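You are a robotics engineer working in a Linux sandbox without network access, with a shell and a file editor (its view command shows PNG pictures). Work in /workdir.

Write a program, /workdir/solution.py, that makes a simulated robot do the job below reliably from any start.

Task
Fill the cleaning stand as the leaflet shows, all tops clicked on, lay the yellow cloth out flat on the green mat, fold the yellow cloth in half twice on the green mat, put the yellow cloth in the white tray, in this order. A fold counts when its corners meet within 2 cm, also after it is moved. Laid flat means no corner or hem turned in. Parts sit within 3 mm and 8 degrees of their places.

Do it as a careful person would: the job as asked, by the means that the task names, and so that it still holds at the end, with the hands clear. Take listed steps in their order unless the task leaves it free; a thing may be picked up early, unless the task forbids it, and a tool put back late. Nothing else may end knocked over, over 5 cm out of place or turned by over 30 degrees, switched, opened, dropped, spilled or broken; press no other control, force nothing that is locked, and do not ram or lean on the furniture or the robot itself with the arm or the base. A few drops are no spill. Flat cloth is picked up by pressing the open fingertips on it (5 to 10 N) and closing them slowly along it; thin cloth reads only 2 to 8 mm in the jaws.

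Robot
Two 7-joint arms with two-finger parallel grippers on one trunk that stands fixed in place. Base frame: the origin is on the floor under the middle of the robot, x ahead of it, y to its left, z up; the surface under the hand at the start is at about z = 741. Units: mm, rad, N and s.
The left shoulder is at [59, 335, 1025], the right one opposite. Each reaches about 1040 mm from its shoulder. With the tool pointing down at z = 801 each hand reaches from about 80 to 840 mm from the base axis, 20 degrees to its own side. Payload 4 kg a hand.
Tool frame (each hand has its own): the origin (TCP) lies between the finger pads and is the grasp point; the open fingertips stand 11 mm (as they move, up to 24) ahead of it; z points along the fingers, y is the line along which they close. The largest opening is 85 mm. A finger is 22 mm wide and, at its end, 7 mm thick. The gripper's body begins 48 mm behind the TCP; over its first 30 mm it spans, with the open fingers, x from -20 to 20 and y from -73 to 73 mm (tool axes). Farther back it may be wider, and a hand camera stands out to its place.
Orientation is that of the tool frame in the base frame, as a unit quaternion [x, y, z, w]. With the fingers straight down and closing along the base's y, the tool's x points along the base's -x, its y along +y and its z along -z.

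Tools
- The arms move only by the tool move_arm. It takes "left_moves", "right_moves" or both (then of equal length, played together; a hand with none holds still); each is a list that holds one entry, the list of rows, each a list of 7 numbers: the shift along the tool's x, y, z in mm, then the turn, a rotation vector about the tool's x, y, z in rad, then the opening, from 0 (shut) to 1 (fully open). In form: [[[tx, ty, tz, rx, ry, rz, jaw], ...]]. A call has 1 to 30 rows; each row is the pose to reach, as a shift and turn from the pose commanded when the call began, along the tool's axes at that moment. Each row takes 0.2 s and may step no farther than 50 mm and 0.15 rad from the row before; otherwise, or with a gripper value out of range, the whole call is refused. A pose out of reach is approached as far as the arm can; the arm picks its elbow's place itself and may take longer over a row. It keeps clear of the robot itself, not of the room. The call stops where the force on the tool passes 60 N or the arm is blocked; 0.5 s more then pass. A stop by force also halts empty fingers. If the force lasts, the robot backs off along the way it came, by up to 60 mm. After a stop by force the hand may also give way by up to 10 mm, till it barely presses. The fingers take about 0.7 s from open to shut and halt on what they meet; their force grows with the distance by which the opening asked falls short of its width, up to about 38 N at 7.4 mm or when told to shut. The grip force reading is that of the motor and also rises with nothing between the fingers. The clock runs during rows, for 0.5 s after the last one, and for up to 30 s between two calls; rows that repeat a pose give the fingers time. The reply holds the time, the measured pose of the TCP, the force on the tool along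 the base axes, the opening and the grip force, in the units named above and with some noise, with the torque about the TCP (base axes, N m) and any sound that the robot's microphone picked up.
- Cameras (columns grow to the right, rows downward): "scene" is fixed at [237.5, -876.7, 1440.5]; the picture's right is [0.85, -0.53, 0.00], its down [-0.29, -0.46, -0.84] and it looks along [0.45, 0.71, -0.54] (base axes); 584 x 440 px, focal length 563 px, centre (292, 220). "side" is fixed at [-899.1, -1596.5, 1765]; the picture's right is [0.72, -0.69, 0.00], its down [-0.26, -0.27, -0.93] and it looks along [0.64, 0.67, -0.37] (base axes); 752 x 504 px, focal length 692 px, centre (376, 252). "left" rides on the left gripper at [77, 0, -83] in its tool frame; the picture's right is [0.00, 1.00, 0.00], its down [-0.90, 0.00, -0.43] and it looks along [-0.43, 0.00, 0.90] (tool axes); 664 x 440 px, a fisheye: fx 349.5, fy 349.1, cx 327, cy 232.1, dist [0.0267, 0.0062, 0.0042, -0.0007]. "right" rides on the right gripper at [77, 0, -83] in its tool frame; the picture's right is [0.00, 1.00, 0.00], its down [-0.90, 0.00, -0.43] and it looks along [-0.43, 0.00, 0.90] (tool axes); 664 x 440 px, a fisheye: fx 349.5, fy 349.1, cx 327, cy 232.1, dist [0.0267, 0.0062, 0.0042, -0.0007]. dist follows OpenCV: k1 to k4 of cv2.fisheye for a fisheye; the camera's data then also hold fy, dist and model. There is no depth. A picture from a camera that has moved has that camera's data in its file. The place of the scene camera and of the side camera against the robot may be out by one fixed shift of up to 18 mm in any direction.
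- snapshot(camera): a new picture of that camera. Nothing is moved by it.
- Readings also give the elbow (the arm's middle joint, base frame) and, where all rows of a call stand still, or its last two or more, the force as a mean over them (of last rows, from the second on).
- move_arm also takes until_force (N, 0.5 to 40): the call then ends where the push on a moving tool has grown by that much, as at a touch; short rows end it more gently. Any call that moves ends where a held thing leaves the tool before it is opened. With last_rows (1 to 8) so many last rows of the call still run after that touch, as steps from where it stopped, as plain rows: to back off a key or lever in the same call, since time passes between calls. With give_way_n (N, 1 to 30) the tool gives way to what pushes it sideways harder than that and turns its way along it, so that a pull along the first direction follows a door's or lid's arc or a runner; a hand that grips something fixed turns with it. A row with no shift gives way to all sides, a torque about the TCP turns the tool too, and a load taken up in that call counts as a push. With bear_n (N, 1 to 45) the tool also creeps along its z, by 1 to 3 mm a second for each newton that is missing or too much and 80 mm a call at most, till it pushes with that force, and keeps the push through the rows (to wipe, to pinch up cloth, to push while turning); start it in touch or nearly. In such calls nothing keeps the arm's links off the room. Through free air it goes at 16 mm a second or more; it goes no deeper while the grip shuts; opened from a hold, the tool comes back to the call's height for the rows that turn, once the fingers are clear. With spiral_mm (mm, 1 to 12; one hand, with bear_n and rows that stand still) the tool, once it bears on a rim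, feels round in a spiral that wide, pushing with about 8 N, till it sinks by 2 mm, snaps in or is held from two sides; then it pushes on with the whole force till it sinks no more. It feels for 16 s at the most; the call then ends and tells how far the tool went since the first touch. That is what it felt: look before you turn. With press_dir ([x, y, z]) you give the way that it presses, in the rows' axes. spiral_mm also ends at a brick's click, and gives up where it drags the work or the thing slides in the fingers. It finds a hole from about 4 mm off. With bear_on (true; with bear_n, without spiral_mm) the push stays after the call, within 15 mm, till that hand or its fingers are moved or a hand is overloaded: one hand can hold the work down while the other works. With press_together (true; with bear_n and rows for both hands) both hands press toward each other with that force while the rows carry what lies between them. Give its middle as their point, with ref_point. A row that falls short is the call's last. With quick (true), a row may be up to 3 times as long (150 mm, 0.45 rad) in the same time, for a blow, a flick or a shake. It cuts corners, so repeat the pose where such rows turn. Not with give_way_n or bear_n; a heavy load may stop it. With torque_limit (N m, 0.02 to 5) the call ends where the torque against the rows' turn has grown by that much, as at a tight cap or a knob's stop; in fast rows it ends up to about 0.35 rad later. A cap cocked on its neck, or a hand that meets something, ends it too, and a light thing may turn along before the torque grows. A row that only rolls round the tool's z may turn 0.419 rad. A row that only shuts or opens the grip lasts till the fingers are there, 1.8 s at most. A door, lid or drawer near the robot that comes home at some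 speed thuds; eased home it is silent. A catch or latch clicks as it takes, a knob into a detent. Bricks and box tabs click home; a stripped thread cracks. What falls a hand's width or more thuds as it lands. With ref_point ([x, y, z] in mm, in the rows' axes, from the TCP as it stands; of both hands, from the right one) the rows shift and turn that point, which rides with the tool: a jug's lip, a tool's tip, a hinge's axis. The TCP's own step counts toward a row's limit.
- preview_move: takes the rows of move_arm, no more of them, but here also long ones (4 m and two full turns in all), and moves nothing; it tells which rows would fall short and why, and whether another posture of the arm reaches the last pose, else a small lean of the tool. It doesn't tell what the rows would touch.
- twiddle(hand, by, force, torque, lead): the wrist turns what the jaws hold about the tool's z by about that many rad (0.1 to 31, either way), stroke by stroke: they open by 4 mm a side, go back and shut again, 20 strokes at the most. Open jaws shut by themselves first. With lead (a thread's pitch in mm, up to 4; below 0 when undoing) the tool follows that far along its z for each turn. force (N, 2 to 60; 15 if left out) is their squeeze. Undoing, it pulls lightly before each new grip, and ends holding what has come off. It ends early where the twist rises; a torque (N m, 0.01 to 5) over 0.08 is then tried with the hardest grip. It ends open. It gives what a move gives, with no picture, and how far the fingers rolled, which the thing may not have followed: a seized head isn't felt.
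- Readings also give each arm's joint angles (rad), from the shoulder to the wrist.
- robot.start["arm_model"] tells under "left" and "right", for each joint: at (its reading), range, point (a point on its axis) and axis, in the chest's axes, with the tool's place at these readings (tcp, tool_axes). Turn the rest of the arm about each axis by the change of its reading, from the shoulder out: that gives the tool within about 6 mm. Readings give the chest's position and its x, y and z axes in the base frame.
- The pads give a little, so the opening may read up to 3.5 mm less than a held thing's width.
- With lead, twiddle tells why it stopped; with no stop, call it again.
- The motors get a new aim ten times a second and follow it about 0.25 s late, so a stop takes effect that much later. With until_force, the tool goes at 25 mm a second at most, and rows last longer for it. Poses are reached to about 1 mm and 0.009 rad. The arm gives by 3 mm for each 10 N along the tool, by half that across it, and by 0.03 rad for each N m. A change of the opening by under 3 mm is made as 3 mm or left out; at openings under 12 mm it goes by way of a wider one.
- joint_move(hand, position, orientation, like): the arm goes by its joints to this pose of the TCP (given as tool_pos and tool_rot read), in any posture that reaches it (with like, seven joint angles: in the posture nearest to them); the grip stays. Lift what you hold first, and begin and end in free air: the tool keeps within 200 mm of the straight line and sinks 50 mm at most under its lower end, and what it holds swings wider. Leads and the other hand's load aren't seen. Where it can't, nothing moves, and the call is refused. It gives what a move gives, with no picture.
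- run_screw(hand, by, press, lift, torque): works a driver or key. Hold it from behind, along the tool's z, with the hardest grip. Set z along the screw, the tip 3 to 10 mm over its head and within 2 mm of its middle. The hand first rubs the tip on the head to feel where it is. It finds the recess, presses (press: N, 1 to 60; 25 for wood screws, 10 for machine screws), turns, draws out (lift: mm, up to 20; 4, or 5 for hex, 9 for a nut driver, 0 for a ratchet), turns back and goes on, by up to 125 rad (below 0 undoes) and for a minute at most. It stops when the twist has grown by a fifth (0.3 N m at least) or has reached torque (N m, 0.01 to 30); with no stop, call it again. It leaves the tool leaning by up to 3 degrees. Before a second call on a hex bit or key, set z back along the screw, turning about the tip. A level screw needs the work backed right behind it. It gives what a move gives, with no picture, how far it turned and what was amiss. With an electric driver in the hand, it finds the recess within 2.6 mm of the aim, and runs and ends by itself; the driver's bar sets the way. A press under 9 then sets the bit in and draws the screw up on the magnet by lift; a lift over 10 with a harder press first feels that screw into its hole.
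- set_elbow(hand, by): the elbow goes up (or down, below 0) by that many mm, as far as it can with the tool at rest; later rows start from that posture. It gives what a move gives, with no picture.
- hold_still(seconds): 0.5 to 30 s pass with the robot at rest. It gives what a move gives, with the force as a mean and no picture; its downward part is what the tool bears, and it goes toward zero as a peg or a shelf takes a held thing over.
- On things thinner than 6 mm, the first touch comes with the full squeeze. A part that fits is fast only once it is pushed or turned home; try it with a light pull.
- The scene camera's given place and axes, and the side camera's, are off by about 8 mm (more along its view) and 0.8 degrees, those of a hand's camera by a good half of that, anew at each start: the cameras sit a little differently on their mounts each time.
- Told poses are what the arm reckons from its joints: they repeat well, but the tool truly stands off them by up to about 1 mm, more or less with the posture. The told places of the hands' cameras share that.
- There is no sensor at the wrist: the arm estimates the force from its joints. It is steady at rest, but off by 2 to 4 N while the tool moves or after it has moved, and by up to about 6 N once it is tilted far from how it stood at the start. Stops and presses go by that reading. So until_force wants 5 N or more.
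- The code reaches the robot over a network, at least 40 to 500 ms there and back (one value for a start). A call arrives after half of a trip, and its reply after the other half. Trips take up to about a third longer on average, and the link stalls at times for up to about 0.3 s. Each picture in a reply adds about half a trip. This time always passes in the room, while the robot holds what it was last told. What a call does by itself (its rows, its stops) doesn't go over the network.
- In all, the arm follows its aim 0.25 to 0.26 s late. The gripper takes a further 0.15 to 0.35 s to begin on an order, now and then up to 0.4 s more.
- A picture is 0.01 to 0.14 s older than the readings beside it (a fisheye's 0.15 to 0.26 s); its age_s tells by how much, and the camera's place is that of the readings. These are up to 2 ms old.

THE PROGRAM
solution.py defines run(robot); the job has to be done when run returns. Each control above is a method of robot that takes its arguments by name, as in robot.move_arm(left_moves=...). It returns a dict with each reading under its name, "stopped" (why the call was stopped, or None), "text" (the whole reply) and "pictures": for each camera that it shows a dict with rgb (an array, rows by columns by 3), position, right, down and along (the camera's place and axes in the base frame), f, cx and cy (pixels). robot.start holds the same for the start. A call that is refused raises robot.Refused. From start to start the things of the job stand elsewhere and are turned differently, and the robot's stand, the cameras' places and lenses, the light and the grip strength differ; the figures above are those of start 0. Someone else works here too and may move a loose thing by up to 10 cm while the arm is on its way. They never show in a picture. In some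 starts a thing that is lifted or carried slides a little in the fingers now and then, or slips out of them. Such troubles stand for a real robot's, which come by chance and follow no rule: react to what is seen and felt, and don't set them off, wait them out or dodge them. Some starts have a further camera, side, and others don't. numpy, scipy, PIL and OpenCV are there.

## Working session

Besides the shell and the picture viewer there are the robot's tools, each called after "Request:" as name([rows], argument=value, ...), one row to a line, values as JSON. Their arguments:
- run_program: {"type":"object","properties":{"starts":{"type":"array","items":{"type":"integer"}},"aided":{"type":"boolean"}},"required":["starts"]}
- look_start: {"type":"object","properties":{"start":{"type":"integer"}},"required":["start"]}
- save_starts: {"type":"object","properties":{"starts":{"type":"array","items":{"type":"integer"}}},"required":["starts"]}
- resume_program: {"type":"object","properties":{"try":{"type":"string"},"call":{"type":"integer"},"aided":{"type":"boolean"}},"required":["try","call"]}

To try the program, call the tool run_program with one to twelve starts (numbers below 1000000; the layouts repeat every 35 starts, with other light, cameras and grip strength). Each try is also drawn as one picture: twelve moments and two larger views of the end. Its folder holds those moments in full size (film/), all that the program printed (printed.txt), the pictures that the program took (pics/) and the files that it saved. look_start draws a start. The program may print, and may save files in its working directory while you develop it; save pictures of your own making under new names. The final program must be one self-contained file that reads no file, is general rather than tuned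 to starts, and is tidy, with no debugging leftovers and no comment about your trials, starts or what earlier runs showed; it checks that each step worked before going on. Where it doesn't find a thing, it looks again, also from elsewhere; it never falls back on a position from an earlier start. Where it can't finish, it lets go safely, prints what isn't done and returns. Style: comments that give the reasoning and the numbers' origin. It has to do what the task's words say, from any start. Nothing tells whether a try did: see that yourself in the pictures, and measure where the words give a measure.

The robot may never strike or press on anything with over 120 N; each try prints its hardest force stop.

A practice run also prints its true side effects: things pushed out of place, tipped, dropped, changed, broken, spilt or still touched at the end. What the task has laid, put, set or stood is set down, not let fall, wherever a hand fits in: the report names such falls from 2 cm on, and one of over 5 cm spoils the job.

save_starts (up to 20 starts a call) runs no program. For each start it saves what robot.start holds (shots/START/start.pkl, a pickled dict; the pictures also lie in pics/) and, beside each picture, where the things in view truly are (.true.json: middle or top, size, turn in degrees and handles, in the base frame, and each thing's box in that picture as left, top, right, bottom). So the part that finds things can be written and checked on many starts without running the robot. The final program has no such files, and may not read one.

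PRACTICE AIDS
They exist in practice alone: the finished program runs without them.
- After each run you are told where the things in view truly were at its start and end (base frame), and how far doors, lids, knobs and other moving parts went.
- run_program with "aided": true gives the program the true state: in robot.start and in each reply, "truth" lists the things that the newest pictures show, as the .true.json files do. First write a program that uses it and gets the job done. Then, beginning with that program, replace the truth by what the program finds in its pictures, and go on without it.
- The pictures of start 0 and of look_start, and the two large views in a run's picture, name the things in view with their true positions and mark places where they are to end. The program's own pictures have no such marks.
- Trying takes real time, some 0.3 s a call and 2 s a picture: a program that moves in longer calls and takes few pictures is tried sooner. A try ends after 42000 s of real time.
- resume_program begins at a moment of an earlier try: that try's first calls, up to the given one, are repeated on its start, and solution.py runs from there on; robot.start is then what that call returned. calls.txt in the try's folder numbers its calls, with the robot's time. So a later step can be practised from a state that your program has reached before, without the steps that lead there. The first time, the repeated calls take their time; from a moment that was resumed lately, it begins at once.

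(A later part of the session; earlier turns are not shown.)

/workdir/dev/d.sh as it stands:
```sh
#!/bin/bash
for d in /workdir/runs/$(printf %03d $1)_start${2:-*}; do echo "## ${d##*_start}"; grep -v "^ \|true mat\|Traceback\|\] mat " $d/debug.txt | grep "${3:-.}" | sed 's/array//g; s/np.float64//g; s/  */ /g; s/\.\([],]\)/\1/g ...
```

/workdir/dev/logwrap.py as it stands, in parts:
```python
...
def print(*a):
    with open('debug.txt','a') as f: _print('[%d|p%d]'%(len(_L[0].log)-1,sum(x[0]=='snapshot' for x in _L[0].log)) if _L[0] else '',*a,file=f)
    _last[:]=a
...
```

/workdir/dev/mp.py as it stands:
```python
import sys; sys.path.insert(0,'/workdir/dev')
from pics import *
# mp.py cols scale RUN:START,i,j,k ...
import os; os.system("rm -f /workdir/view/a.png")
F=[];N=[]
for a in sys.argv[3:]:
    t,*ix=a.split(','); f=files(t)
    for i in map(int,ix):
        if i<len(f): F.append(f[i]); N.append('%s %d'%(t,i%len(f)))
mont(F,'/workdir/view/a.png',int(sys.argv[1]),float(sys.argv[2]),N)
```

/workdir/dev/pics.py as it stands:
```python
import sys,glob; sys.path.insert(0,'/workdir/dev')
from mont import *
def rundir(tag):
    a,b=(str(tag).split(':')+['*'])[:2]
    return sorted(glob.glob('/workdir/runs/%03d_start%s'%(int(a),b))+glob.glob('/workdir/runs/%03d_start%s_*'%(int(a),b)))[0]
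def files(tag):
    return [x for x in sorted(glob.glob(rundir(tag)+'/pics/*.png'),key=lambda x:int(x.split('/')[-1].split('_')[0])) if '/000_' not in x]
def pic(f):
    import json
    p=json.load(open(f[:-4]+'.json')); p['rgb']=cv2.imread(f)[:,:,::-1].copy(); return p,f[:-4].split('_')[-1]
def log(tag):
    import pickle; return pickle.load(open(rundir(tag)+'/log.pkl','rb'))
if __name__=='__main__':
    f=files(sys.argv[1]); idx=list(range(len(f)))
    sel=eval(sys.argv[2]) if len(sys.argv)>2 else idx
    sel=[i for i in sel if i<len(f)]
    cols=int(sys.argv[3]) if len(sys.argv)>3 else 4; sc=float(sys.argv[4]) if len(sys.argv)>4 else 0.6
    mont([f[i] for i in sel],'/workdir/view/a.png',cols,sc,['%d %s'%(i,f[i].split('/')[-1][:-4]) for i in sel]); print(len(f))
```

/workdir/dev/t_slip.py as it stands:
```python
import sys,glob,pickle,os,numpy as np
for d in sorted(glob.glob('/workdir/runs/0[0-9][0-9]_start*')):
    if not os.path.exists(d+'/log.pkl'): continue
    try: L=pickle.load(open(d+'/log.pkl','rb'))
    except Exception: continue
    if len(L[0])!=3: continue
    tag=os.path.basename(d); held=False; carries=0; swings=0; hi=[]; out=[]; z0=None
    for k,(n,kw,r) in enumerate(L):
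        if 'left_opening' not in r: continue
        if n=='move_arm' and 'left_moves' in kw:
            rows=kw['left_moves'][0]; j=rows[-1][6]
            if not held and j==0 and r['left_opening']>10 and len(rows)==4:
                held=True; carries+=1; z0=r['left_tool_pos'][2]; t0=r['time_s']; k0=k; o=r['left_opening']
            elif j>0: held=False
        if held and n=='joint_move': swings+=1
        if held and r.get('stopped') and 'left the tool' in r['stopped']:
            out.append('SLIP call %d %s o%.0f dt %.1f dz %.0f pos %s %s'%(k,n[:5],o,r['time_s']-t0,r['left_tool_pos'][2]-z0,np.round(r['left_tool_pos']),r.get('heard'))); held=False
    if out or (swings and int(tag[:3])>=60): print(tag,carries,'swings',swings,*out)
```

```bash
cd /workdir; python3 dev/cs.py 89; dev/d.sh 89 '*' '\] tray' 150 | awk '/^##/{print;n=0;next} n++<3'; cd dev; python3 t_tow5.py 89; python3 t_strip.py 89; python3 t_slip.py | grep ^089
```

```text
140: stand(0 troubles) | .29#79 r2.5 l2.2 c312 .50#91 !(no second corner lies open) r2.2 c311 l2.2 c315 .66#108 P2.5 .77#111 | .99#112 FLAT P2.5/2.5 | .49#118 oh25/24 R(3,5,0.96,0) F3.2:2.8/3.2:2.1 | .26#127 S10 R(2,9,0.97,0) E4.0 S9 | .25#133 S10 R(2,7,0.95,0) in-21 Done.
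141: stand(1 troubles) | .26#79 r2.3 l2.0 c296 .55#88 P2.3 .64#91 | .83#92 f1.3 P3.2/2.3 .78#98 | 1.01#99 FLAT P3.2/2.3 | .50#105 oh25/27 R(4,3,0.97,0) F2.9:11.5/2.3:19.3 | .26#114 S13 R(2,6,0.97,0) E5.5 S12 | .26#120 S14 R(5,2,0.97,0) in-21 Done.
153: stand(0 troubles) | .25#72 r3.6 l2.1 c257 r2.1 c319 l2.1 c316 .60#99 P2.1 .79#102 | .99#103 FLAT P2.4/9.6 | .49#109 oh26/29 R(4,2,0.97,0) P3.6 l2.1 c224 r0.0 r2.1 c304 l2.1 c312 .45#146 P2.4 .78#149 | .99#150 FLAT P3.9/3.6 !(the cloth is not in the fingers) | .90#155 f-0.0 P37.5/39.6 !(the cloth is not in the fingers) | .92#160 f-0.0 P3.6/4.8 .74#166 | 1.00#167 FLAT P3.9/2.4 !(the cloth is not in the fingers) | .91#172 f0.0 P10.5/3.3 .76#178 | 1.00#179 FLAT P2.7/2.4 | .50#185 oh27/25 R(4,2,0.97,0) F3.3:3.5/3.3:3.5 | .25#194 S7 R(0.5,4,0.98,0) E4.5 S9 | .24#200 S23 R(18,0.25,0.86,357) r5.7 l2.1 c163 r2.1 c332 l2.1 c288 .42#226 P2.4 .42#229 | .81#230 f1.6 P2.4/6.3 .81#236 | 1.00#237 FLAT P2.4/2.4 | .49#243 oh28/25 R(7,1,0.97,0) F3.6:0.0/3.3:1.0 | .26#252 S11 R(0.5,6,0.99,0) E5.1 S14 !(the cloth is not in the fingers) | .24#257 S13 R(-0.0,0.35,0.95,241) in-13 Done.
155: stand(1 troubles) | .30#80 r2.1 l2.1 c312 .51#91 P2.1 .74#94 | .99#95 FLAT P2.3/3.1 | .49#101 oh25/28 R(2,4,0.97,0) F2.9:3.4/6.8:0.1 | .26#110 S10 R(2,5,0.97,0) E5.7 S10 | .25#116 S16 R(10,1,0.94,0) in-8 Done.
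156: stand(2 troubles) | .26#90 r2.8 l2.0 c286 r2.0 c319 l1.6 c321 .67#115 P2.0 .78#118 | .99#119 FLAT P2.4/2.4 | .50#125 oh24/24 R(3,3,0.97,0) F3.6:0.4/2.0:45.5 !(e strip's end slipped from the fingers) | .42#129 oh24/24 R(7,2,0.82,332) P3.2 l2.8 c137 r2.8 c248 l2.4 c221 r3.2 c211 l2.8 c232 r8.4 c231 l2.0 c358 .65#192 P2.4 .79#195 | .99#196 FLAT P2.4/2.4 | .50#202 oh24/25 R(6,3,0.96,0) F2.8:3.9/2.4:14.3 | .26#211 S8 R(2,4,0.97,0) E4.8 S7 | .25#217 S9 R(3,1,0.95,0) in-15 Done.
158: stand(0 troubles) | .31#71 r0.0 P1.9 l1.9 c314 .48#82 !(no second corner lies open) r2.3 c304 l1.9 c320 .58#97 P1.9 .81#100 | .99#101 FLAT P2.3/2.3 | .49#107 oh27/25 R(3,3,0.96,0) F2.7:3.7/2.7:3.5 | .26#116 S8 R(0.04,5,0.99,0) E5.3 S8 | .25#122 S11 R(4,2,0.95,0) in-17 Done.
159: stand(3 troubles) | !(the white tray is not in view) | !(the white tray is not in view) | !(the white tray is not in view) | !(the white tray is not in view) | !(the white tray is not in view) | !(the white tray is not in view) | !(the white tray is not in view) | !(the white tray is not in view) NOT:. Reason: the white tray is not in view.
160: stand(0 troubles) | .32#71 r0.0 P1.8 l2.1 c329 .45#83 P3.8 .70#86 | 1.00#87 FLAT P37.1/38.8 !(the cloth is not in the fingers) | .94#92 f1.6 P2.8/2.4 .82#98 | 1.01#99 FLAT P2.8/2.4 | .49#105 oh24/28 R(5,4,0.96,0) F2.8:11.1/2.4:15.2 | .26#114 S13 R(4,6,0.96,0) E5.2 S12 | .26#120 S22 R(9,2,0.95,0) in-21 Done.
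164: stand(1 troubles) | .28#80 r1.6 l2.0 c305 .57#91 P2.4 .71#94 | .99#95 FLAT P2.4/2.4 | .49#101 oh25/24 R(4,3,0.96,0) F2.8:2.6/3.2:1.9 | .26#110 S10 R(-0.5,6,0.98,0) E4.8 S10 | .24#116 S9 R(2,-0.0,0.96,0) in-25 Done.
166: stand(0 troubles) | .30#72 r0.0 P2.4 l1.9 c321 .44#82 P2.4 .77#85 | 1.00#86 FLAT P2.4/2.4 | .51#92 oh23/21 R(13,3,0.97,0) F2.9:6.2/3.1:2.2 | .26#101 S18 R(2,8,0.96,0) E5.5 S20 | .26#107 S20 R(4,6,0.96,0) in-14 Done.
167: stand(0 troubles) | .25#75 r3.2 l2.0 c290 .46#84 !(no second corner lies open) r2.0 c317 l2.0 c299 .61#100 P2.4 .80#103 | 1.00#104 FLAT P2.4/2.4 | .50#110 oh24/24 R(5,5,0.96,0) F2.8:3.3/2.8:14.3 | .26#119 S8 R(3,6,0.97,0) E5.2 S7 | .24#125 S6 R(2,2,0.95,0) in-24 Done.
168: stand(2 troubles) | .31#90 r2.4 l2.0 c309 .48#101 !(no second corner lies open) r2.0 c319 l2.0 c329 .47#117 !(no second corner lies open) r2.0 c344 l2.0 c342 .62#137 P4.4 !(the cloth is not in the fingers) r2.0 c336 l2.0 c326 .67#155 P2.0 .77#158 | 1.00#159 FLAT P2.4/2.4 | .50#165 oh24/23 R(4,5,0.96,0) F2.4:33.2/3.3:1.6 | .26#174 S11 R(2,6,0.97,0) E5.9 S10 | .25#180 S10 R(3,1,0.96,0) in-25 Done.
## 140
[382|p79] tray (np.float32(0.96162105), ([ 206. , -352.5, 0. ]), (0.674601836602553)) [ 770.82 -354.1 748.91] 35.29211697916924
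[580|p127] tray (np.float32(0.9601853), ([ 206. , -352.5, 0. ]), (0.674601836602553)) [ 770.82 -354.1 748.91] 35.29211697916924
[607|p133] tray (np.float32(0.9649836), ([ 206. , -352.5, 0. ]), (0.674601836602553)) [ 770.82 -354.1 748.91] 35.29211697916924
## 141
[357|p79] tray (np.float32(0.90989256), ([ 275. , -316.5, 0. ]), (0.4346018366025528)) [ 945.34 -234.73 750.74] 31.4592258114788
[524|p114] tray (np.float32(0.9023951), ([ 275. , -316.5, 0. ]), (0.4346018366025528)) [ 945.34 -234.73 750.74] 31.4592258114788
[551|p120] tray (np.float32(0.9451336), ([ 275. , -316.5, 0. ]), (0.4346018366025528)) [ 945.34 -234.73 750.74] 31.4592258114788
## 153
[332|p72] tray (np.float32(0.8350263), ([ 261.5, -307.5, 0. ]), (0.594601836602553)) [ 853.34 -383.73 736.27] 31.353879019113915
[848|p194] tray (np.float32(0.83307546), ([ 261.5, -307.5, 0. ]), (0.594601836602553)) [ 853.34 -383.73 736.27] 31.353879019113915
[876|p200] tray (np.float32(0.8758568), ([ 261.5, -307.5, 0. ]), (0.5746018366025529)) [ 853.34 -383.73 736.27] 30.207963428852267
## 155
[370|p80] tray (np.float32(0.9209709), ([ 171.5, -334.5, 0. ]), (0.11460183660255252)) [ 758.32 -362.27 745.05] 6.0901749624088835
[508|p110] tray (np.float32(0.9230919), ([ 171.5, -334.5, 0. ]), (0.11460183660255252)) [ 758.32 -362.27 745.05] 6.0901749624088835
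[535|p116] tray (np.float32(0.9467798), ([ 171.5, -334.5, 0. ]), (0.11460183660255252)) [ 758.32 -362.27 745.05] 6.0901749624088835
## 156
[415|p90] tray (np.float32(0.8348207), ([ 131. , -379.5, 0. ]), (0.15460183660255256)) [ 690.66 -402.14 734.28] 5.131707941266033
[874|p211] tray (np.float32(0.82482195), ([ 131. , -379.5, 0. ]), (0.15460183660255256)) [ 690.66 -402.14 734.28] 5.131707941266033
[901|p217] tray (np.float32(0.8468194), ([ 131. , -379.5, 0. ]), (0.15460183660255256)) [ 690.66 -402.14 734.28] 5.131707941266033
## 158
[334|p71] tray (np.float32(0.8713092), ([ 290, -315, 0]), (0.2946018366025527)) [ 896.96 -285.4 737.71] 20.671420492781227
[519|p116] tray (np.float32(0.8667678), ([ 290, -315, 0]), (0.2946018366025527)) [ 896.96 -285.4 737.71] 20.671420492781227
[546|p122] tray (np.float32(0.92673945), ([ 290, -315, 0]), (0.2946018366025527)) [ 896.96 -285.4 737.71] 20.671420492781227
## 159
[413|p97] tray (np.float32(0.024327667), ([ 99.5, -262.5, 0. ]), (-0.465398163397448)) [ 679.74 -292.89 735.99] -31.617699450902787
[416|p98] tray (np.float32(0.022952812), ([ 93.5, -304.5, 0. ]), (-0.6253981633974481)) [ 670.13 -334.22 735.99] -40.78502417299597
[419|p99] tray (np.float32(0.024771146), ([ 350. , -493.5, 0. ]), (-0.005398163397447586)) [ 909.36 -544.65 735.99] -5.261640874884892
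## 160
[321|p71] tray (np.float32(0.96433294), ([ 239. , -325.5, 0. ]), (0.11460183660255252)) [ 819.47 -328.92 744.61] -0.1968550699137588
[526|p114] tray (np.float32(0.963593), ([ 239. , -325.5, 0. ]), (0.11460183660255252)) [ 819.47 -328.92 744.61] -0.1968550699137588
[553|p120] tray (np.float32(0.9549561), ([ 239, -327, 0]), (0.11460183660255252)) [ 819.3 -330.41 744.61] -0.1968550699137588
## 164
[360|p80] tray (np.float32(0.6268919), ([ 161. , -370.5, 0. ]), (0.11460183660255252)) [ 757.68 -469. 736.9 ] 2.490989445938402
[495|p110] tray (np.float32(0.49454278), ([ 161. , -370.5, 0. ]), (0.11460183660255252)) [ 757.68 -469. 736.9 ] 2.490989445938402
[522|p116] tray (np.float32(0.7200261), ([ 161. , -370.5, 0. ]), (0.11460183660255252)) [ 757.68 -469. 736.9 ] 2.490989445938402
## 166
[330|p72] tray (np.float32(0.91667676), ([ 224. , -346.5, 0. ]), (0.634601836602553)) [ 813.33 -400.8 747.11] 30.540769305417868
[466|p101] tray (np.float32(0.91538006), ([ 224. , -346.5, 0. ]), (0.634601836602553)) [ 813.33 -400.8 747.11] 30.540769305417868
[493|p107] tray (np.float32(0.94177586), ([ 224. , -346.5, 0. ]), (0.634601836602553)) [ 813.33 -400.8 747.11] 30.540769305417868
## 167
[353|p75] tray (np.float32(0.8418205), ([ 126.5, -364.5, 0. ]), (-0.20539816339744776)) [ 722.59 -314.71 745.16] -11.232216764963812
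[533|p119] tray (np.float32(0.8451535), ([ 126.5, -364.5, 0. ]), (-0.20539816339744776)) [ 722.59 -314.71 745.16] -11.232216764963812
[560|p125] tray (np.float32(0.8531818), ([ 125. , -364.5, 0. ]), (-0.20539816339744776)) [ 721.09 -314.72 745.16] -11.232216764963812
## 168
[387|p90] tray (np.float32(0.9419266), ([ 210.5, -357. , 0. ]), (0.2946018366025527)) [ 833.31 -264.1 741.72] 14.699828484562845
[702|p174] tray (np.float32(0.94883263), ([ 210.5, -357. , 0. ]), (0.2946018366025527)) [ 833.31 -264.1 741.72] 14.699828484562845
[729|p180] tray (np.float32(0.94125533), ([ 210.5, -357. , 0. ]), (0.2946018366025527)) [ 833.31 -264.1 741.72] 14.699828484562845
-42 89:166 26 [-133.  -50.  -99.]  224. , -346.5,    S20>20 [-6.  8.] [ -3. -10.] #107  [152. 155.] [140. 144. 155. 151.] [0.5 1.  0.6 0.4]
-36 89:140 0 [-132.  -53.  -96.]  206. , -352.5,    S9>10 [-1.  6.] [-2. -0.] #133  [150. 156.] [147. 144. 155. 149.] [0.3 0.3 1.1 0.6]
22 89:167 27 [-133.  -72.  -57.]  126.5, -364.5,    S7>6 [0. 2.] [ 1. -3.] #125  [151. 150.] [148. 143. 128. 147.] [0.4 0.3 1.8 0.3]
24 89:160 20 [-134.  -55.  -38.]  239. , -325.5,    S12>22 [ 3. -6.] [ 0. -8.] #120  [158. 150.] [150. 149. 146. 159.] [0.8 0.5 0.4 1.1]
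29 89:158 18 [-134.  -50.  -28.]  290., -315.,   S8>11 [-4.  4.] [-1. -2.] #122  [152. 150.] [151. 153. 130. 149.] [0.5 0.3 0.9 0.3]
34 89:155 15 [-134.  -65.  -38.]  171.5, -334.5,    S10>16 [-2. -0.] [-3. -9.] #116  [159. 150.] [147. 151. 132. 151.] [0.3 0.3 0.9 2. ]
38 89:164 24 [-134.  -69.  -38.]  161. , -370.5,    S10>9 [-6.  5.] [ 1. -4.] #116  [150. 148.] [148. 142. 131. 150.] [0.5 0.2 1.5 0.4]
41 89:141 1 [-133.  -54.  -20.]  275. , -316.5,    S12>14 [ 3. -6.] [-2. -3.] #120  [153. 150.] [150. 149. 147. 152.] [0.5 0.4 0.4 0.5]
43 89:168 28 [-134.  -64.  -28.]  210.5, -357. ,    S10>10 [6. 1.] [-1. -5.] #180  [151. 150.] [149. 138. 141. 149.] [0.3 0.4 1.3 0.3]
46 89:156 16 [-134.  -75.  -36.]  131. , -379.5,    S7>9 [-1.  3.] [-1. -8.] #217  [151. 150.] [148. 141. 134. 150.] [0.2 0.4 1.3 0.4]
51 89:153 13 [-134.  -54.  -11.]  261.5, -307.5,    S9>23 [-2. -2.] [ -6. -15.] #200  [166. 149.] [149. 132. 114. 169.] [0.3 0.2 1.8 1.5]
51 89:153 13 [-134.  -55.  -11.]  261.5, -307.5,    S14>13 [-4.  4.] [-1. -4.] #257  [148. 149.] [149. 143. 132. 148.] [0.4 0.4 1.  0.3]
89:160 #105 far [-1 -1 -1] near [-5 -9 -2] oh 24/28 [4.94 3.54] 0.96253 cr 0 fl [1.1 1.5 0.3 0.4] OK S13 S2d 12 P['2.8', '2.4']
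89:164 #101 far [-1 -1 -2] near [-1  5  0] oh 25/24 [3.51 3.38] 0.96839 cr 0 fl [0.8 0.3 0.3 0.4] OK S9 S2d 7 P['2.4', '2.4']
89:153 #185 far [-2  0  2] near [-3  3  0] oh 27/25 [4.3  2.17] 0.97606 cr 0 fl [0.7 0.5 0.3 0.3] OK S7 S2d 5 P['2.7', '2.4']
89:155 #101 far [ 0 -2 -3] near [-6  3  4] oh 25/28 [2.27 3.5 ] 0.97085 cr 0 fl [0.5 0.7 0.2 0.4] OK S10 S2d 5 P['2.3', '3.1']
89:167 #110 far [-2 -1 -4] near [-1  6  1] oh 24/24 [5.35 4.68] 0.96756 cr 0 fl [0.5 0.4 0.2 0.2] OK S8 S2d 6 P['2.4', '2.4']
89:168 #165 far [-4 -2 -3] near [ 0 -7 -3] oh 24/23 [4.2  4.91] 0.96927 cr 0 fl [0.5 0.5 0.2 0.4] OK S10 S2d 10 P['2.4', '2.4']
89:140 #118 far [-5 -2 -1] near [-1 -5 -1] oh 25/24 [2.75 4.75] 0.96273 cr 0 fl [0.5 0.7 0.2 0.4] OK S10 S2d 9 P['2.5', '2.5']
89:158 #107 far [-5 -1 -2] near [-1  3  7] oh 27/25 [2.64 3.46] 0.96803 cr 0 fl [0.9 0.4 0.2 0.3] OK S8 S2d 7 P['2.3', '2.3']
89:156 #129 far [-5 -2 -2] near [-2 18  1] oh 24/24 [7.49 2.37] 0.82100 cr 332 fl [1.7 0.6 0.3 0.3] REJ  P['2.4', '2.4']
89:156 #125 far [-6 -1 -2] near [-1  5  2] oh 24/24 [3.41 2.76] 0.97633 cr 0 fl [0.6 0.4 0.2 0.3] OK  P['2.4', '2.4']
89:141 #105 far [-7  0 -1] near [-3 -9 -7] oh 25/27 [3.6  3.29] 0.97879 cr 0 fl [0.5 0.8 0.3 0.3] OK S12 S2d 12 P['3.2', '2.3']
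89:156 #202 far [-3 -3 -6] near [-1  4  8] oh 24/25 [5.6  3.45] 0.96712 cr 0 fl [0.5 0.5 0.2 0.3] OK S8 S2d 7 P['2.4', '2.4']
89:153 #243 far [-9  3 -1] near [-7  1  1] oh 28/25 [6.82 1.18] 0.97192 cr 0 fl [0.6 0.4 0.2 0.7] OK S11 S2d 10 P['2.4', '2.4']
89:153 #109 far [-10  12  -1] near [ -2 -11  -7] oh 26/29 [4.   1.89] 0.97008 cr 0 fl [0.8 0.4 0.6 1.8] REJ  P['2.4', '9.6']
89:166 #92 far [-5 14  6] near [-5  4 -2] oh 23/21 [12.95  2.85] 0.973 cr 0 fl [0.5 0.3 0.4 0.5] OK S17 S2d 15 P['2.4', '2.4']

89:153 S7 S2d 5 off [-2. -2.  4.] beyond [0.1  0.18 0.  ] [0.5  4.14] 0.98545143 [0.3 0.4 0.3 0.3]
89:158 S8 S2d 7 off [-3.  4.  4.] beyond [1.07 5.89 0.  ] [0.04 4.52] 0.99008034 [0.4 0.5 0.3 0.7]
89:156 S8 S2d 7 off [0. 4. 4.] beyond [1.35 3.55 0.  ] [2.5 4.5] 0.9761944218 [0.5 0.3 0.4 0.2]
89:167 S8 S2d 6 off [1. 4. 5.] beyond [0.21 5.2  0.  ] [3.2  6.49] 0.97627395 [0.5 0.3 1.  0.3]
89:164 S9 S2d 7 off [-5.  5.  4.] beyond [0.   7.11 0.  ] [-0.5  6.5] 0.98639930 [0.4 0.4 0.3 0.6]
89:140 S10 S2d 9 off [0. 6. 4.] beyond [0.   9.26 0.  ] [1.96 8.58] 0.97247459 [0.6 0.3 1.4 0.4]
89:155 S10 S2d 5 off [-3.  2.  5.] beyond [0.1  1.44 0.  ] [1.87 4.52] 0.97850110 [0.5 0.4 0.3 0.3]
89:168 S10 S2d 10 off [7. 1. 4.] beyond [5.08 2.58 0.  ] [1.5 6.5] 0.9755699189 [0.4 0.4 0.5 0.5]
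89:153 S11 S2d 10 off [-2.  4.  4.] beyond [0.75 7.11 0.  ] [0.5 5.5] 0.9948139109 [0.6 0.3 0.4 0.6]
89:141 S12 S2d 12 off [ 3. -6.  3.] beyond [2.29 0.09 0.  ] [1.5  6.44] 0.97765070 [0.6 0.4 0.5 0.5]
89:160 S13 S2d 12 off [ 4. -8.  4.] beyond [4.19 0.21 0.  ] [4.5 5.5] 0.9685511493 [0.4 0.4 0.8 0.7]
89:166 S17 S2d 15 off [-4.  6.  4.] beyond [1.56 0.   0.  ] [1.5  7.85] 0.96760986 [0.7 0.5 1.6 0.3]
089_start140 14 swings 6
089_start141 12 swings 6
089_start153 12 swings 6
089_start155 13 swings 6
089_start156 15 swings 6 SLIP call 320 move_ o16 dt 3.8 dz 22 pos [526. 120. 780.] None
089_start158 12 swings 6
089_start159 12 swings 6
089_start160 11 swings 6
089_start164 12 swings 6
089_start167 13 swings 6
```

```bash
cd /workdir/dev; python3 mp.py 3 0.8 89:159,95,96,97,98 89:164,108,109
```

```text
(no output)
```

View /workdir/view/a.png

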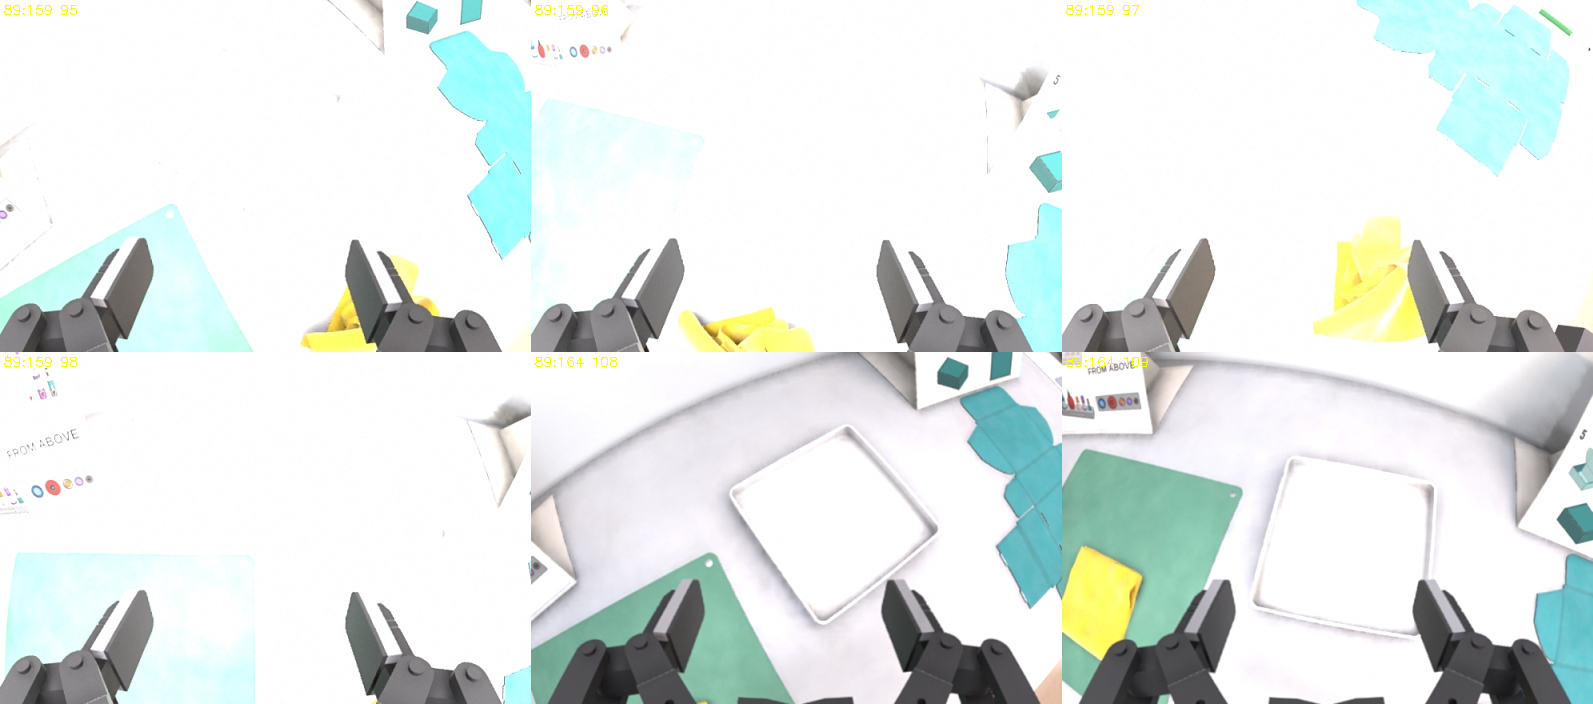

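```bash
cd /workdir/dev; ls ../runs/089_start159/pics | head -8; cat > t_expo.py <<'E'
import sys,glob,cv2,numpy as np,os
for d in sorted(glob.glob('/workdir/runs/0[6-9][0-9]_start*')):
    F=sorted(glob.glob(d+'/pics/*.png'))
    if len(F)<90: continue
    o=''
    for c in ('left','right','scene'):
        f=[x for x in F if x.endswith(c+'.png')]
        f=f[::max(len(f)//4,1)]
        I=[cv2.imread(x,cv2.IMREAD_REDUCED_COLOR_4) for x in f]
        o+=' %s med %s sat %.2f'%(c,[int(np.median(i)) for i in I][:4],np.mean([(i.min(2)>248).mean() for i in I]) if I else 0)
    print(os.path.basename(d),o)
E
python3 t_expo.py | awk '{print}' | cut -c1-190
```

```text
000_left.json
000_left.png
000_right.json
000_right.png
000_scene.json
000_scene.png
000_side.json
000_side.png
062_start26  left med [158, 158, 159, 152] sat 0.00 right med [149, 188, 114, 102] sat 0.00 scene med [169, 176, 168, 172] sat 0.00
062_start30  left med [111, 113, 108, 105] sat 0.00 right med [133, 132, 154, 127] sat 0.00 scene med [125, 124, 127, 127] sat 0.00
062_start31  left med [118, 90, 105, 118] sat 0.00 right med [126, 128, 147, 132] sat 0.00 scene med [121, 119, 119, 121] sat 0.00
062_start37  left med [109, 118, 116, 115] sat 0.00 right med [116, 119, 81, 101] sat 0.00 scene med [139, 137, 141, 140] sat 0.00
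062_start38  left med [141, 146, 142, 111] sat 0.00 right med [158, 204, 139, 207] sat 0.08 scene med [131, 134, 130, 131] sat 0.00
062_start39  left med [128, 137, 154, 175] sat 0.00 right med [151, 157, 166, 170] sat 0.00 scene med [158, 160, 160, 167] sat 0.00
062_start40  left med [114, 106, 96, 103] sat 0.00 right med [119, 109, 125, 118] sat 0.00 scene med [111, 113, 113, 113] sat 0.00
062_start44  left med [123, 109, 129, 100] sat 0.00 right med [134, 128, 118, 127] sat 0.00 scene med [105, 105, 106, 105] sat 0.00
062_start45  left med [107, 118, 98, 111] sat 0.00 right med [102, 116, 109, 96] sat 0.00 scene med [125, 123, 124, 131] sat 0.00
062_start46  left med [138, 144, 138, 175] sat 0.00 right med [129, 151, 140, 137] sat 0.00 scene med [137, 139, 137, 138] sat 0.00
062_start47  left med [149, 145, 136, 146] sat 0.00 right med [136, 133, 140, 121] sat 0.00 scene med [144, 144, 149, 153] sat 0.00
062_start48  left med [120, 122, 106, 110] sat 0.00 right med [121, 145, 110, 135] sat 0.00 scene med [136, 139, 146, 139] sat 0.00
068_start31  left med [132, 124, 104, 116] sat 0.00 right med [110, 122, 84, 135] sat 0.00 scene med [122, 119, 120, 121] sat 0.00
069_start49  left med [153, 149, 136, 167] sat 0.00 right med [173, 178, 170, 153] sat 0.01 scene med [156, 157, 154, 157] sat 0.00
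069_start50  left med [134, 133, 123, 134] sat 0.00 right med [110, 147, 90, 149] sat 0.00 scene med [130, 130, 131, 131] sat 0.00
069_start51  left med [136, 132, 126, 121] sat 0.00 right med [118, 130, 129, 130] sat 0.00 scene med [131, 134, 136, 136] sat 0.00
069_start52  left med [117, 106, 111, 118] sat 0.00 right med [122, 122, 126, 112] sat 0.00 scene med [125, 127, 127, 129] sat 0.00
069_start53  left med [124, 126, 115, 141] sat 0.00 right med [126, 141, 145, 123] sat 0.00 scene med [132, 136, 136, 139] sat 0.00
069_start54  left med [112, 108, 119, 115] sat 0.00 right med [117, 142, 102, 137] sat 0.00 scene med [114, 118, 115, 119] sat 0.00
069_start55  left med [137, 152, 134, 136] sat 0.00 right med [151, 180, 122, 103] sat 0.00 scene med [135, 136, 136, 137] sat 0.00
069_start56  left med [149, 132, 134, 137] sat 0.00 right med [116, 110, 117, 102] sat 0.00 scene med [123, 126, 126, 128] sat 0.00
069_start57  left med [119, 117, 124, 117] sat 0.00 right med [158, 152, 122, 173] sat 0.01 scene med [131, 130, 130, 129] sat 0.00
069_start58  left med [140, 142, 141, 150] sat 0.00 right med [146, 176, 136, 99] sat 0.00 scene med [137, 138, 139, 138] sat 0.00
069_start59  left med [151, 131, 150, 147] sat 0.00 right med [112, 100, 129, 131] sat 0.00 scene med [129, 131, 126, 129] sat 0.00
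069_start60  left med [114, 111, 131, 152] sat 0.00 right med [126, 134, 143, 109] sat 0.00 scene med [118, 120, 122, 120] sat 0.00
074_start62  left med [143, 138, 121, 132] sat 0.00 right med [118, 111, 150, 89] sat 0.00 scene med [146, 147, 143, 148] sat 0.00
074_start63  left med [115, 112, 99, 133] sat 0.00 right med [113, 133, 139, 116] sat 0.00 scene med [112, 112, 111, 116] sat 0.00
074_start64  left med [115, 99, 110, 105] sat 0.00 right med [119, 120, 134, 90] sat 0.00 scene med [120, 122, 119, 121] sat 0.00
074_start67  left med [130, 134, 148, 130] sat 0.00 right med [155, 164, 137, 101] sat 0.00 scene med [124, 130, 125, 125] sat 0.00
074_start68  left med [155, 110, 158, 171] sat 0.00 right med [138, 156, 170, 112] sat 0.00 scene med [154, 156, 155, 167] sat 0.00
074_start69  left med [133, 134, 139, 136] sat 0.00 right med [143, 121, 157, 179] sat 0.00 scene med [134, 135, 134, 137] sat 0.00
074_start70  left med [150, 149, 137, 136] sat 0.00 right med [151, 152, 147, 199] sat 0.02 scene med [149, 152, 152, 150] sat 0.00
074_start71  left med [162, 157, 167, 173] sat 0.00 right med [145, 183, 119, 196] sat 0.00 scene med [142, 144, 142, 144] sat 0.00
074_start76  left med [122, 120, 111, 113] sat 0.00 right med [91, 132, 105, 102] sat 0.00 scene med [117, 122, 121, 116] sat 0.00
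074_start77  left med [100, 112, 127, 106] sat 0.00 right med [123, 106, 120, 152] sat 0.00 scene med [124, 126, 126, 122] sat 0.00
074_start78  left med [124, 118, 129, 131] sat 0.00 right med [111, 124, 100, 99] sat 0.00 scene med [124, 123, 123, 121] sat 0.00
074_start95  left med [133, 128, 124, 147] sat 0.00 right med [111, 119, 127, 129] sat 0.00 scene med [108, 114, 116, 112] sat 0.00
075_start104  left med [136, 122, 116, 128] sat 0.00 right med [124, 120, 124, 144] sat 0.00 scene med [124, 124, 127, 130] sat 0.00
075_start111  left med [147, 152, 148, 154] sat 0.00 right med [148, 124, 150, 105] sat 0.00 scene med [153, 155, 152, 160] sat 0.00
075_start113  left med [144, 151, 111, 143] sat 0.00 right med [132, 151, 120, 161] sat 0.00 scene med [122, 125, 124, 122] sat 0.00
075_start130  left med [162, 137, 165, 155] sat 0.00 right med [169, 176, 173, 204] sat 0.02 scene med [166, 166, 166, 164] sat 0.01
075_start65  left med [131, 100, 113, 110] sat 0.00 right med [140, 115, 123, 123] sat 0.00 scene med [119] sat 0.00
075_start72  left med [112, 117, 123, 138] sat 0.00 right med [139, 148, 151, 141] sat 0.00 scene med [111, 110, 112, 112] sat 0.00
075_start73  left med [137, 132, 130, 140] sat 0.00 right med [103, 150, 112, 162] sat 0.00 scene med [115, 119, 116, 119] sat 0.00
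075_start84  left med [130, 116, 121, 130] sat 0.00 right med [116, 146, 138, 130] sat 0.00 scene med [131, 133, 134, 137] sat 0.00
075_start87  left med [115, 114, 105, 116] sat 0.00 right med [145, 138, 171, 115] sat 0.00 scene med [110, 116, 117, 119] sat 0.00
075_start91  left med [121, 119, 118, 128] sat 0.00 right med [107, 124, 132, 84] sat 0.00 scene med [125, 127, 124, 126] sat 0.00
075_start93  left med [104, 97, 86, 107] sat 0.00 right med [128, 137, 116, 152] sat 0.00 scene med [114, 118, 114, 116] sat 0.00
075_start99  left med [113, 111, 112, 107] sat 0.00 right med [102, 110, 129, 160] sat 0.00 scene med [109, 110, 111, 114] sat 0.00
088_start65  left med [131, 129, 118, 123] sat 0.00 right med [140, 142, 136, 116] sat 0.00 scene med [119, 125, 122, 123] sat 0.00
088_start66  left med [104, 112, 94, 117] sat 0.00 right med [123, 121, 129, 147] sat 0.00 scene med [133, 137, 138, 134] sat 0.00
088_start74  left med [116, 113, 97, 106] sat 0.00 right med [127, 153, 126, 101] sat 0.00 scene med [129, 132, 136, 139] sat 0.00
088_start75  left med [135, 131, 144, 127] sat 0.00 right med [141, 142, 158, 178] sat 0.00 scene med [141, 142, 141, 141] sat 0.00
088_start79  left med [143, 140, 147, 126] sat 0.00 right med [140, 139, 148, 160] sat 0.00 scene med [145, 148, 148, 143] sat 0.00
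088_start80  left med [100, 97, 104, 111] sat 0.00 right med [110, 131, 118, 142] sat 0.00 scene med [107, 109, 109, 109] sat 0.00
088_start81  left med [103, 109, 108, 77] sat 0.00 right med [106, 147, 129, 155] sat 0.00 scene med [103, 106, 105, 109] sat 0.00
088_start82  left med [146, 150, 158, 157] sat 0.00 right med [126, 130, 161, 168] sat 0.00 scene med [140, 144, 145, 137] sat 0.00
088_start83  left med [126, 127, 137, 118] sat 0.00 right med [151, 142, 151, 126] sat 0.00 scene med [146, 147, 147, 147] sat 0.00
088_start92  left med [129, 134, 121, 144] sat 0.00 right med [141, 159, 133, 140] sat 0.00 scene med [144, 146, 145, 146] sat 0.00
088_start94  left med [118, 117, 109, 131] sat 0.00 right med [120, 126, 118, 114] sat 0.00 scene med [129] sat 0.00
088_start95  left med [133, 123, 142, 130] sat 0.00 right med [111, 133, 115, 109] sat 0.00 scene med [108, 111, 111, 114] sat 0.00
089_start140  left med [119, 121, 106, 104] sat 0.00 right med [114, 109, 127, 152] sat 0.00 scene med [118, 119, 119, 113] sat 0.00
089_start141  left med [117, 116, 115, 120] sat 0.00 right med [117, 128, 90, 162] sat 0.00 scene med [109, 112, 107, 108] sat 0.00
089_start153  left med [109, 115, 123, 123] sat 0.00 right med [133, 154, 142, 117] sat 0.00 scene med [110, 111, 110, 111] sat 0.00
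089_start155  left med [129, 130, 133, 92] sat 0.00 right med [136, 169, 132, 155] sat 0.00 scene med [137, 140, 138, 143] sat 0.00
089_start156  left med [155, 144, 134, 180] sat 0.00 right med [150, 157, 166, 166] sat 0.00 scene med [160, 164, 173, 164] sat 0.00
089_start158  left med [111, 117, 105, 119] sat 0.00 right med [127, 99, 131, 164] sat 0.00 scene med [145, 146, 144, 143] sat 0.00
089_start159  left med [130, 134, 137, 141] sat 0.00 right med [255, 255, 255, 255] sat 0.75 scene med [137] sat 0.00
089_start160  left med [122, 116, 105, 120] sat 0.00 right med [118, 114, 122, 76] sat 0.00 scene med [116, 115, 116, 116] sat 0.00
089_start164  left med [110, 117, 108, 109] sat 0.00 right med [168, 230, 190, 238] sat 0.19 scene med [118, 119, 117, 121] sat 0.00
089_start166  left med [122, 128, 124, 124] sat 0.00 right med [121, 143, 120, 112] sat 0.00 scene med [124, 127, 127, 128] sat 0.00
089_start167  left med [120, 115, 103, 115] sat 0.00 right med [130, 101, 133, 164] sat 0.00 scene med [114, 120, 119, 113] sat 0.00
089_start168  left med [127, 130, 124, 141] sat 0.00 right med [127, 111, 121, 115] sat 0.00 scene med [147, 146, 146, 147] sat 0.00
```

```bash
cd /workdir/dev; python3 mp.py 4 0.6 89:159,0,3,6,7,8,9,14,20; cat src/10_cam.py src/30_mat.py
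```

```text
# ---------------------------------------------------------------- pictures

class View:
    """A hand camera's picture and the fisheye projection that goes with it."""

    def __init__(self, picture, hand, tool_pose, opening, mount):
        self.hand, self.opening = hand, opening
        self.tool_pos, self.tool_rot = tool_pose
        self.rgb = np.ascontiguousarray(picture["rgb"], np.uint8)
        self.told_focal = np.array([picture["f"], picture.get("fy", picture["f"])], float)
        self.centre = np.array([picture["cx"], picture["cy"]], float)
        self.told_pos = np.array(picture["position"], float)
        self.told_rot = np.column_stack([picture[k] for k in ("right", "down", "along")])
        # Radius in the picture (in focal lengths) against the angle off the axis.
        self.angles = np.linspace(0.0, 1.55, 400)
        if picture.get("model") == "fisheye":
            self.radii = self.angles * np.polyval([*picture["dist"][::-1], 1.0], self.angles ** 2)
        else:
            self.radii = np.tan(self.angles)
        self.remount(mount)
        # Bench and walls are grey, so the near-grey pixels give brightness and colour cast.
        raw = self.rgb.astype(np.float32)
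        few = raw[::4, ::4].reshape(-1, 3)
        grey = few[(few.min(1) > 0.78 * few.max(1)) & (few.max(1) > 60)]
        self.colour = raw / (np.median(grey, axis=0) if len(grey) > 300 else np.float32(150))
        hsv = cv2.cvtColor(cv2.GaussianBlur(self.colour, (0, 0), 0.7), cv2.COLOR_RGB2HSV)
        self.hue, self.saturation, self.value = cv2.split(hsv)
        self.paint_maps = {}

    def hued(self, low, high, saturation, value=0.2):
        """Pixels with a hue from low to high (degrees, may pass 360)."""
        return (((self.hue - low) % 360 < high - low) & (self.saturation > saturation)
                & (self.value > value))

    def remount(self, mount):
        """Correct the told data: shift and turn in camera axes, then focal length."""
        self.pos = self.told_pos + self.told_rot @ mount[:3]
        self.rot = self.told_rot @ turn(mount[3:6])
        self.focal = self.told_focal * (1 + mount[6])

    def project_tool(self, points):
        return self.project(self.tool_pos + np.asarray(points, float) @ self.tool_rot.T)

    def project(self, points):
        local = (np.asarray(points, float) - self.pos) @ self.rot
        off_axis = np.maximum(np.hypot(local[..., 0], local[..., 1]), 1e-9)
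        radius = np.interp(np.arctan2(off_axis, local[..., 2]), self.angles, self.radii)
        return local[..., :2] * (radius / off_axis)[..., None] * self.focal + self.centre

    def rays(self, pixels):
        flat = (np.asarray(pixels, float) - self.centre) / self.focal
        angle = np.interp(np.linalg.norm(flat, axis=-1), self.radii, self.angles)[..., None]
        return np.concatenate([unit(flat) * np.sin(angle), np.cos(angle)], -1) @ self.rot.T

    def on_plane(self, pixels, z):
        rays = self.rays(pixels)
        return self.pos + rays * ((z - self.pos[2]) / np.minimum(rays[..., 2:], -1e-3))

    def inside(self, pixels, margin=0):
        rows, columns = self.rgb.shape[:2]
        u, v = pixels[..., 0], pixels[..., 1]
        return (u >= margin) & (v >= margin) & (u <= columns - 1 - margin) & (v <= rows - 1 - margin)

    def covered_by(self, clouds, margin=2):
        """The pixels that the convex hulls of these point clouds hide."""
        mask = np.zeros(self.rgb.shape[:2], np.uint8)
        for cloud in clouds:
            cv2.fillConvexPoly(mask, cv2.convexHull(np.rint(self.project(cloud)).astype(np.int32)), 1)
        return cv2.dilate(mask, disc(margin)) > 0

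    def own_fingers(self):
        return self.covered_by(self.tool_pos + box_corners(finger_boxes(self.opening)) @ self.tool_rot.T)


def disc(radius):
    return cv2.getStructuringElement(cv2.MORPH_ELLIPSE, (2 * radius + 1, 2 * radius + 1))


def sample(image, pixels):
    """Bilinear values of an image at an array of (column, row) places."""
    pixels = np.asarray(pixels, np.float32)
    grid = pixels if pixels.ndim == 3 else pixels.reshape(1, -1, 2)
    values = cv2.remap(image, grid, None, cv2.INTER_LINEAR, borderMode=cv2.BORDER_REPLICATE)
    return values.reshape(pixels.shape[:-1] + image.shape[2:])


def blobs(mask, least=1):
    """Masks of the connected regions of at least that many pixels, largest first."""
    count, labels, stats, _ = cv2.connectedComponentsWithStats(mask.astype(np.uint8))
    order = sorted(range(1, count), key=lambda k: -stats[k, cv2.CC_STAT_AREA])
    return [labels == k for k in order if stats[k, cv2.CC_STAT_AREA] >= least]


def outline(mask):
    contours = cv2.findContours(mask.astype(np.uint8), cv2.RETR_EXTERNAL, cv2.CHAIN_APPROX_NONE)[0]
    return max(contours, key=cv2.contourArea)[:, 0].astype(float)


def peak_offsets(strength, offsets):
    """Place and height of each row's highest value, refined by a parabola."""
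    best = np.argmax(strength[:, 1:-1], axis=1) + 1
    before, top, after = (strength[np.arange(len(best)), best + k] for k in (-1, 0, 1))
    fine = np.clip(0.5 * (before - after) / np.minimum(before - 2 * top + after, -1e-9), -1, 1)
    return offsets[best] + fine * (offsets[1] - offsets[0]), top


# ---------------------------------------------------------------- mat and camera calibration

MAT_THICKNESS = 2.0
# The workplace, from the middle of the mat in the mat's axes: the bench's front and left
# edges, the wall beside it (found by touch), and the nearest that the leaflet stands.
BENCH_FRONT, BENCH_LEFT, WALL, LEAFLET = -244.0, 528.0, 551.0, 210.0


class Mat:
    """The green mat. Its axes (x away from the robot, y to the left) are the bench's."""

    def __init__(self, x, y, z, yaw, side):
        self.centre = np.array([x, y, z])
        self.z, self.bench_z, self.yaw, self.half = z, z - MAT_THICKNESS, yaw, side / 2
        self.rot = turn(UP * yaw)

    def to_base(self, local):
        return self.centre + np.asarray(local, float) @ self.rot.T

    def to_local(self, point):
        return (np.asarray(point, float) - self.centre) @ self.rot

    def ground(self, point):
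        return self.z if np.abs(self.to_local(point)[:2]).max() < self.half else self.bench_z


def green(view):
    return view.hued(115, 165, 0.2)


def rough_mat(views, z):
    """The square round the green seen in the views, taking it to lie at height z."""
    points = [view.on_plane(outline(found[0]), z)[:, :2]
              for view in views if (found := blobs(green(view), 8000))]
    if not points:
        raise Trouble("the green mat is not in view")
    (x, y), size, degrees = cv2.minAreaRect(np.vstack(points).astype(np.float32))
    return Mat(x, y, z, wrap(4 * np.radians(degrees)) / 4, max(size))


def mat_edge_pixels(view, mat, search):
    """Where green meets grey near the mat's expected edges: pixels and edge numbers."""
    along = np.linspace(25 - mat.half, mat.half - 25, 40)  # the corners are rounded
    sides = np.repeat(np.arange(4), len(along))
    out = np.array([heading(side * np.pi / 2) for side in sides])
    edge = out * mat.half + np.cross(UP, out) * np.tile(along, 4)[:, None]
    pixels = view.project(mat.to_base(edge))
    across = unit(view.project(mat.to_base(edge + out)) - pixels)
    offsets = np.arange(-search - 4, search + 4.1, 0.5)
    colours = sample(view.colour, pixels[:, None] + across[:, None] * offsets[:, None])
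    greenness = 0.7 * colours[..., 1] - colours[..., 0]
    shift, _ = peak_offsets(-ndimage.gaussian_filter1d(greenness, 2.0, axis=1, order=1), offsets)
    pixels = pixels + across * shift[:, None]
    inner, outer = pixels - 4 * across, pixels + 4 * across
    clean = (view.inside(pixels, 6) & (sample(green(view).astype(np.float32), inner) > 0.9)
             & (sample(view.saturation, outer) < 0.15) & (sample(view.value, outer) > 0.6))
    return pixels[clean], sides[clean]


def finger_edges(opening):
    """Straight outline edges of the fully open pads, as (start, end, outward) in tool axes:
    each pad's far edge, the inner edge of its tip, and the near edge of its tip."""
    # The pad is 22 mm wide with rounded corners, and ends 11 mm ahead of the TCP.
    far, near, tip, half = -10.4, 8.8, 11.0, opening / 2
    edges = np.array([[[far, half, -15], [far, half, 6], [-1, -1, 0]],
                      [[-7, half, tip], [7, half, tip], [0, -1, 1]],
                      [[near, half + 1, tip], [near, half + 5, tip], [1, 0, 1]]])
    return np.vstack([edges, edges * [1, -1, 1]])


def finger_edge_pixels(views, search):
    """Pixels on each of finger_edges. The fingers stay put in one hand's pictures,
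    so the median picture shows them on an even ground."""
    view = views[0]
    image = np.median([v.colour[..., 1] for v in views], axis=0)
    offsets, found = np.arange(-search, search + 0.1, 0.5), []
    for start, end, outward in finger_edges(view.opening):
        points = np.linspace(start, end, 10)
        pixels = view.project_tool(points)
        across = unit(pixels[-1] - pixels[0])[::-1] * [1, -1]
        across *= np.sign(across @ (view.project_tool(points[5] + outward) - pixels[5]))
        profiles = np.log(0.1 + sample(image, pixels[:, None] + across * offsets[:, None]))
        shift, _ = peak_offsets(ndimage.gaussian_filter1d(profiles, 2.0, axis=1, order=1), offsets)
        found.append(pixels + across * shift[:, None])
    return found


def calibrate(views, mat):
    """Fit the mat and both cameras so that its edges and the fingers agree in all views."""
    numbers = np.r_[mat.centre, mat.yaw, 2 * mat.half, np.zeros(14)]
    # A hand camera sits about 4.5 mm and 0.008 rad off its told place; 1 % for the lens.
    expected = np.tile([4.5] * 3 + [0.008] * 3 + [0.01], 2)
    by_hand = [[view for view in views if view.hand == hand] for hand in HANDS]

    def apply(values):
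        mounts = dict(zip(HANDS, values[5:].reshape(2, 7)))
        for view in views:
            view.remount(mounts[view.hand])
        return Mat(*values[:5]), mounts

    def misfit(values, edges, fingers):
        trial, errors = apply(values)[0], []
        for view, (pixels, sides) in zip(views, edges):
            out = np.column_stack([np.cos(sides * np.pi / 2), np.sin(sides * np.pi / 2)])
            seen, eye = trial.to_local(view.on_plane(pixels, trial.z)), trial.to_local(view.pos)
            # From beyond an edge, the green ends at the foot of the mat's side.
            side_face = np.maximum(out @ eye[:2] - trial.half, 0) * MAT_THICKNESS / eye[2]
            error = np.sum(seen[:, :2] * out, axis=1) - trial.half - side_face
            errors.append(error * view.focal[0] * eye[2] / np.sum((seen - eye) ** 2, axis=1))
        for (view, *_), found in zip(by_hand, fingers):
            for edge, pixels in zip(finger_edges(view.opening), found):
                start, end = view.tool_pos + edge[:2] @ view.tool_rot.T - view.pos
                errors.append(2 * view.focal[0] * view.rays(pixels) @ unit(np.cross(start, end)))
        return np.concatenate(errors + [4 * values[5:] / expected])

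    for search, finger_search in ((30, 0), (8, 0), (4, 12), (3, 3)):
        mat = apply(numbers)[0]
        edges = [mat_edge_pixels(view, mat, search) for view in views]
        fingers = [finger_edge_pixels(own, finger_search) for own in by_hand if finger_search]
        fit = least_squares(misfit, numbers, args=(edges, fingers), loss="soft_l1",
                            x_scale=np.r_[1, 1, 1, 0.003, 1, expected / 4])
        numbers = fit.x
    if len(fit.fun) < 400 or np.median(np.abs(fit.fun)) > 1.0:
        raise Trouble("the mat's edges do not agree between the views")
    calibrate.fit = fit #DEV
    return apply(numbers)
```

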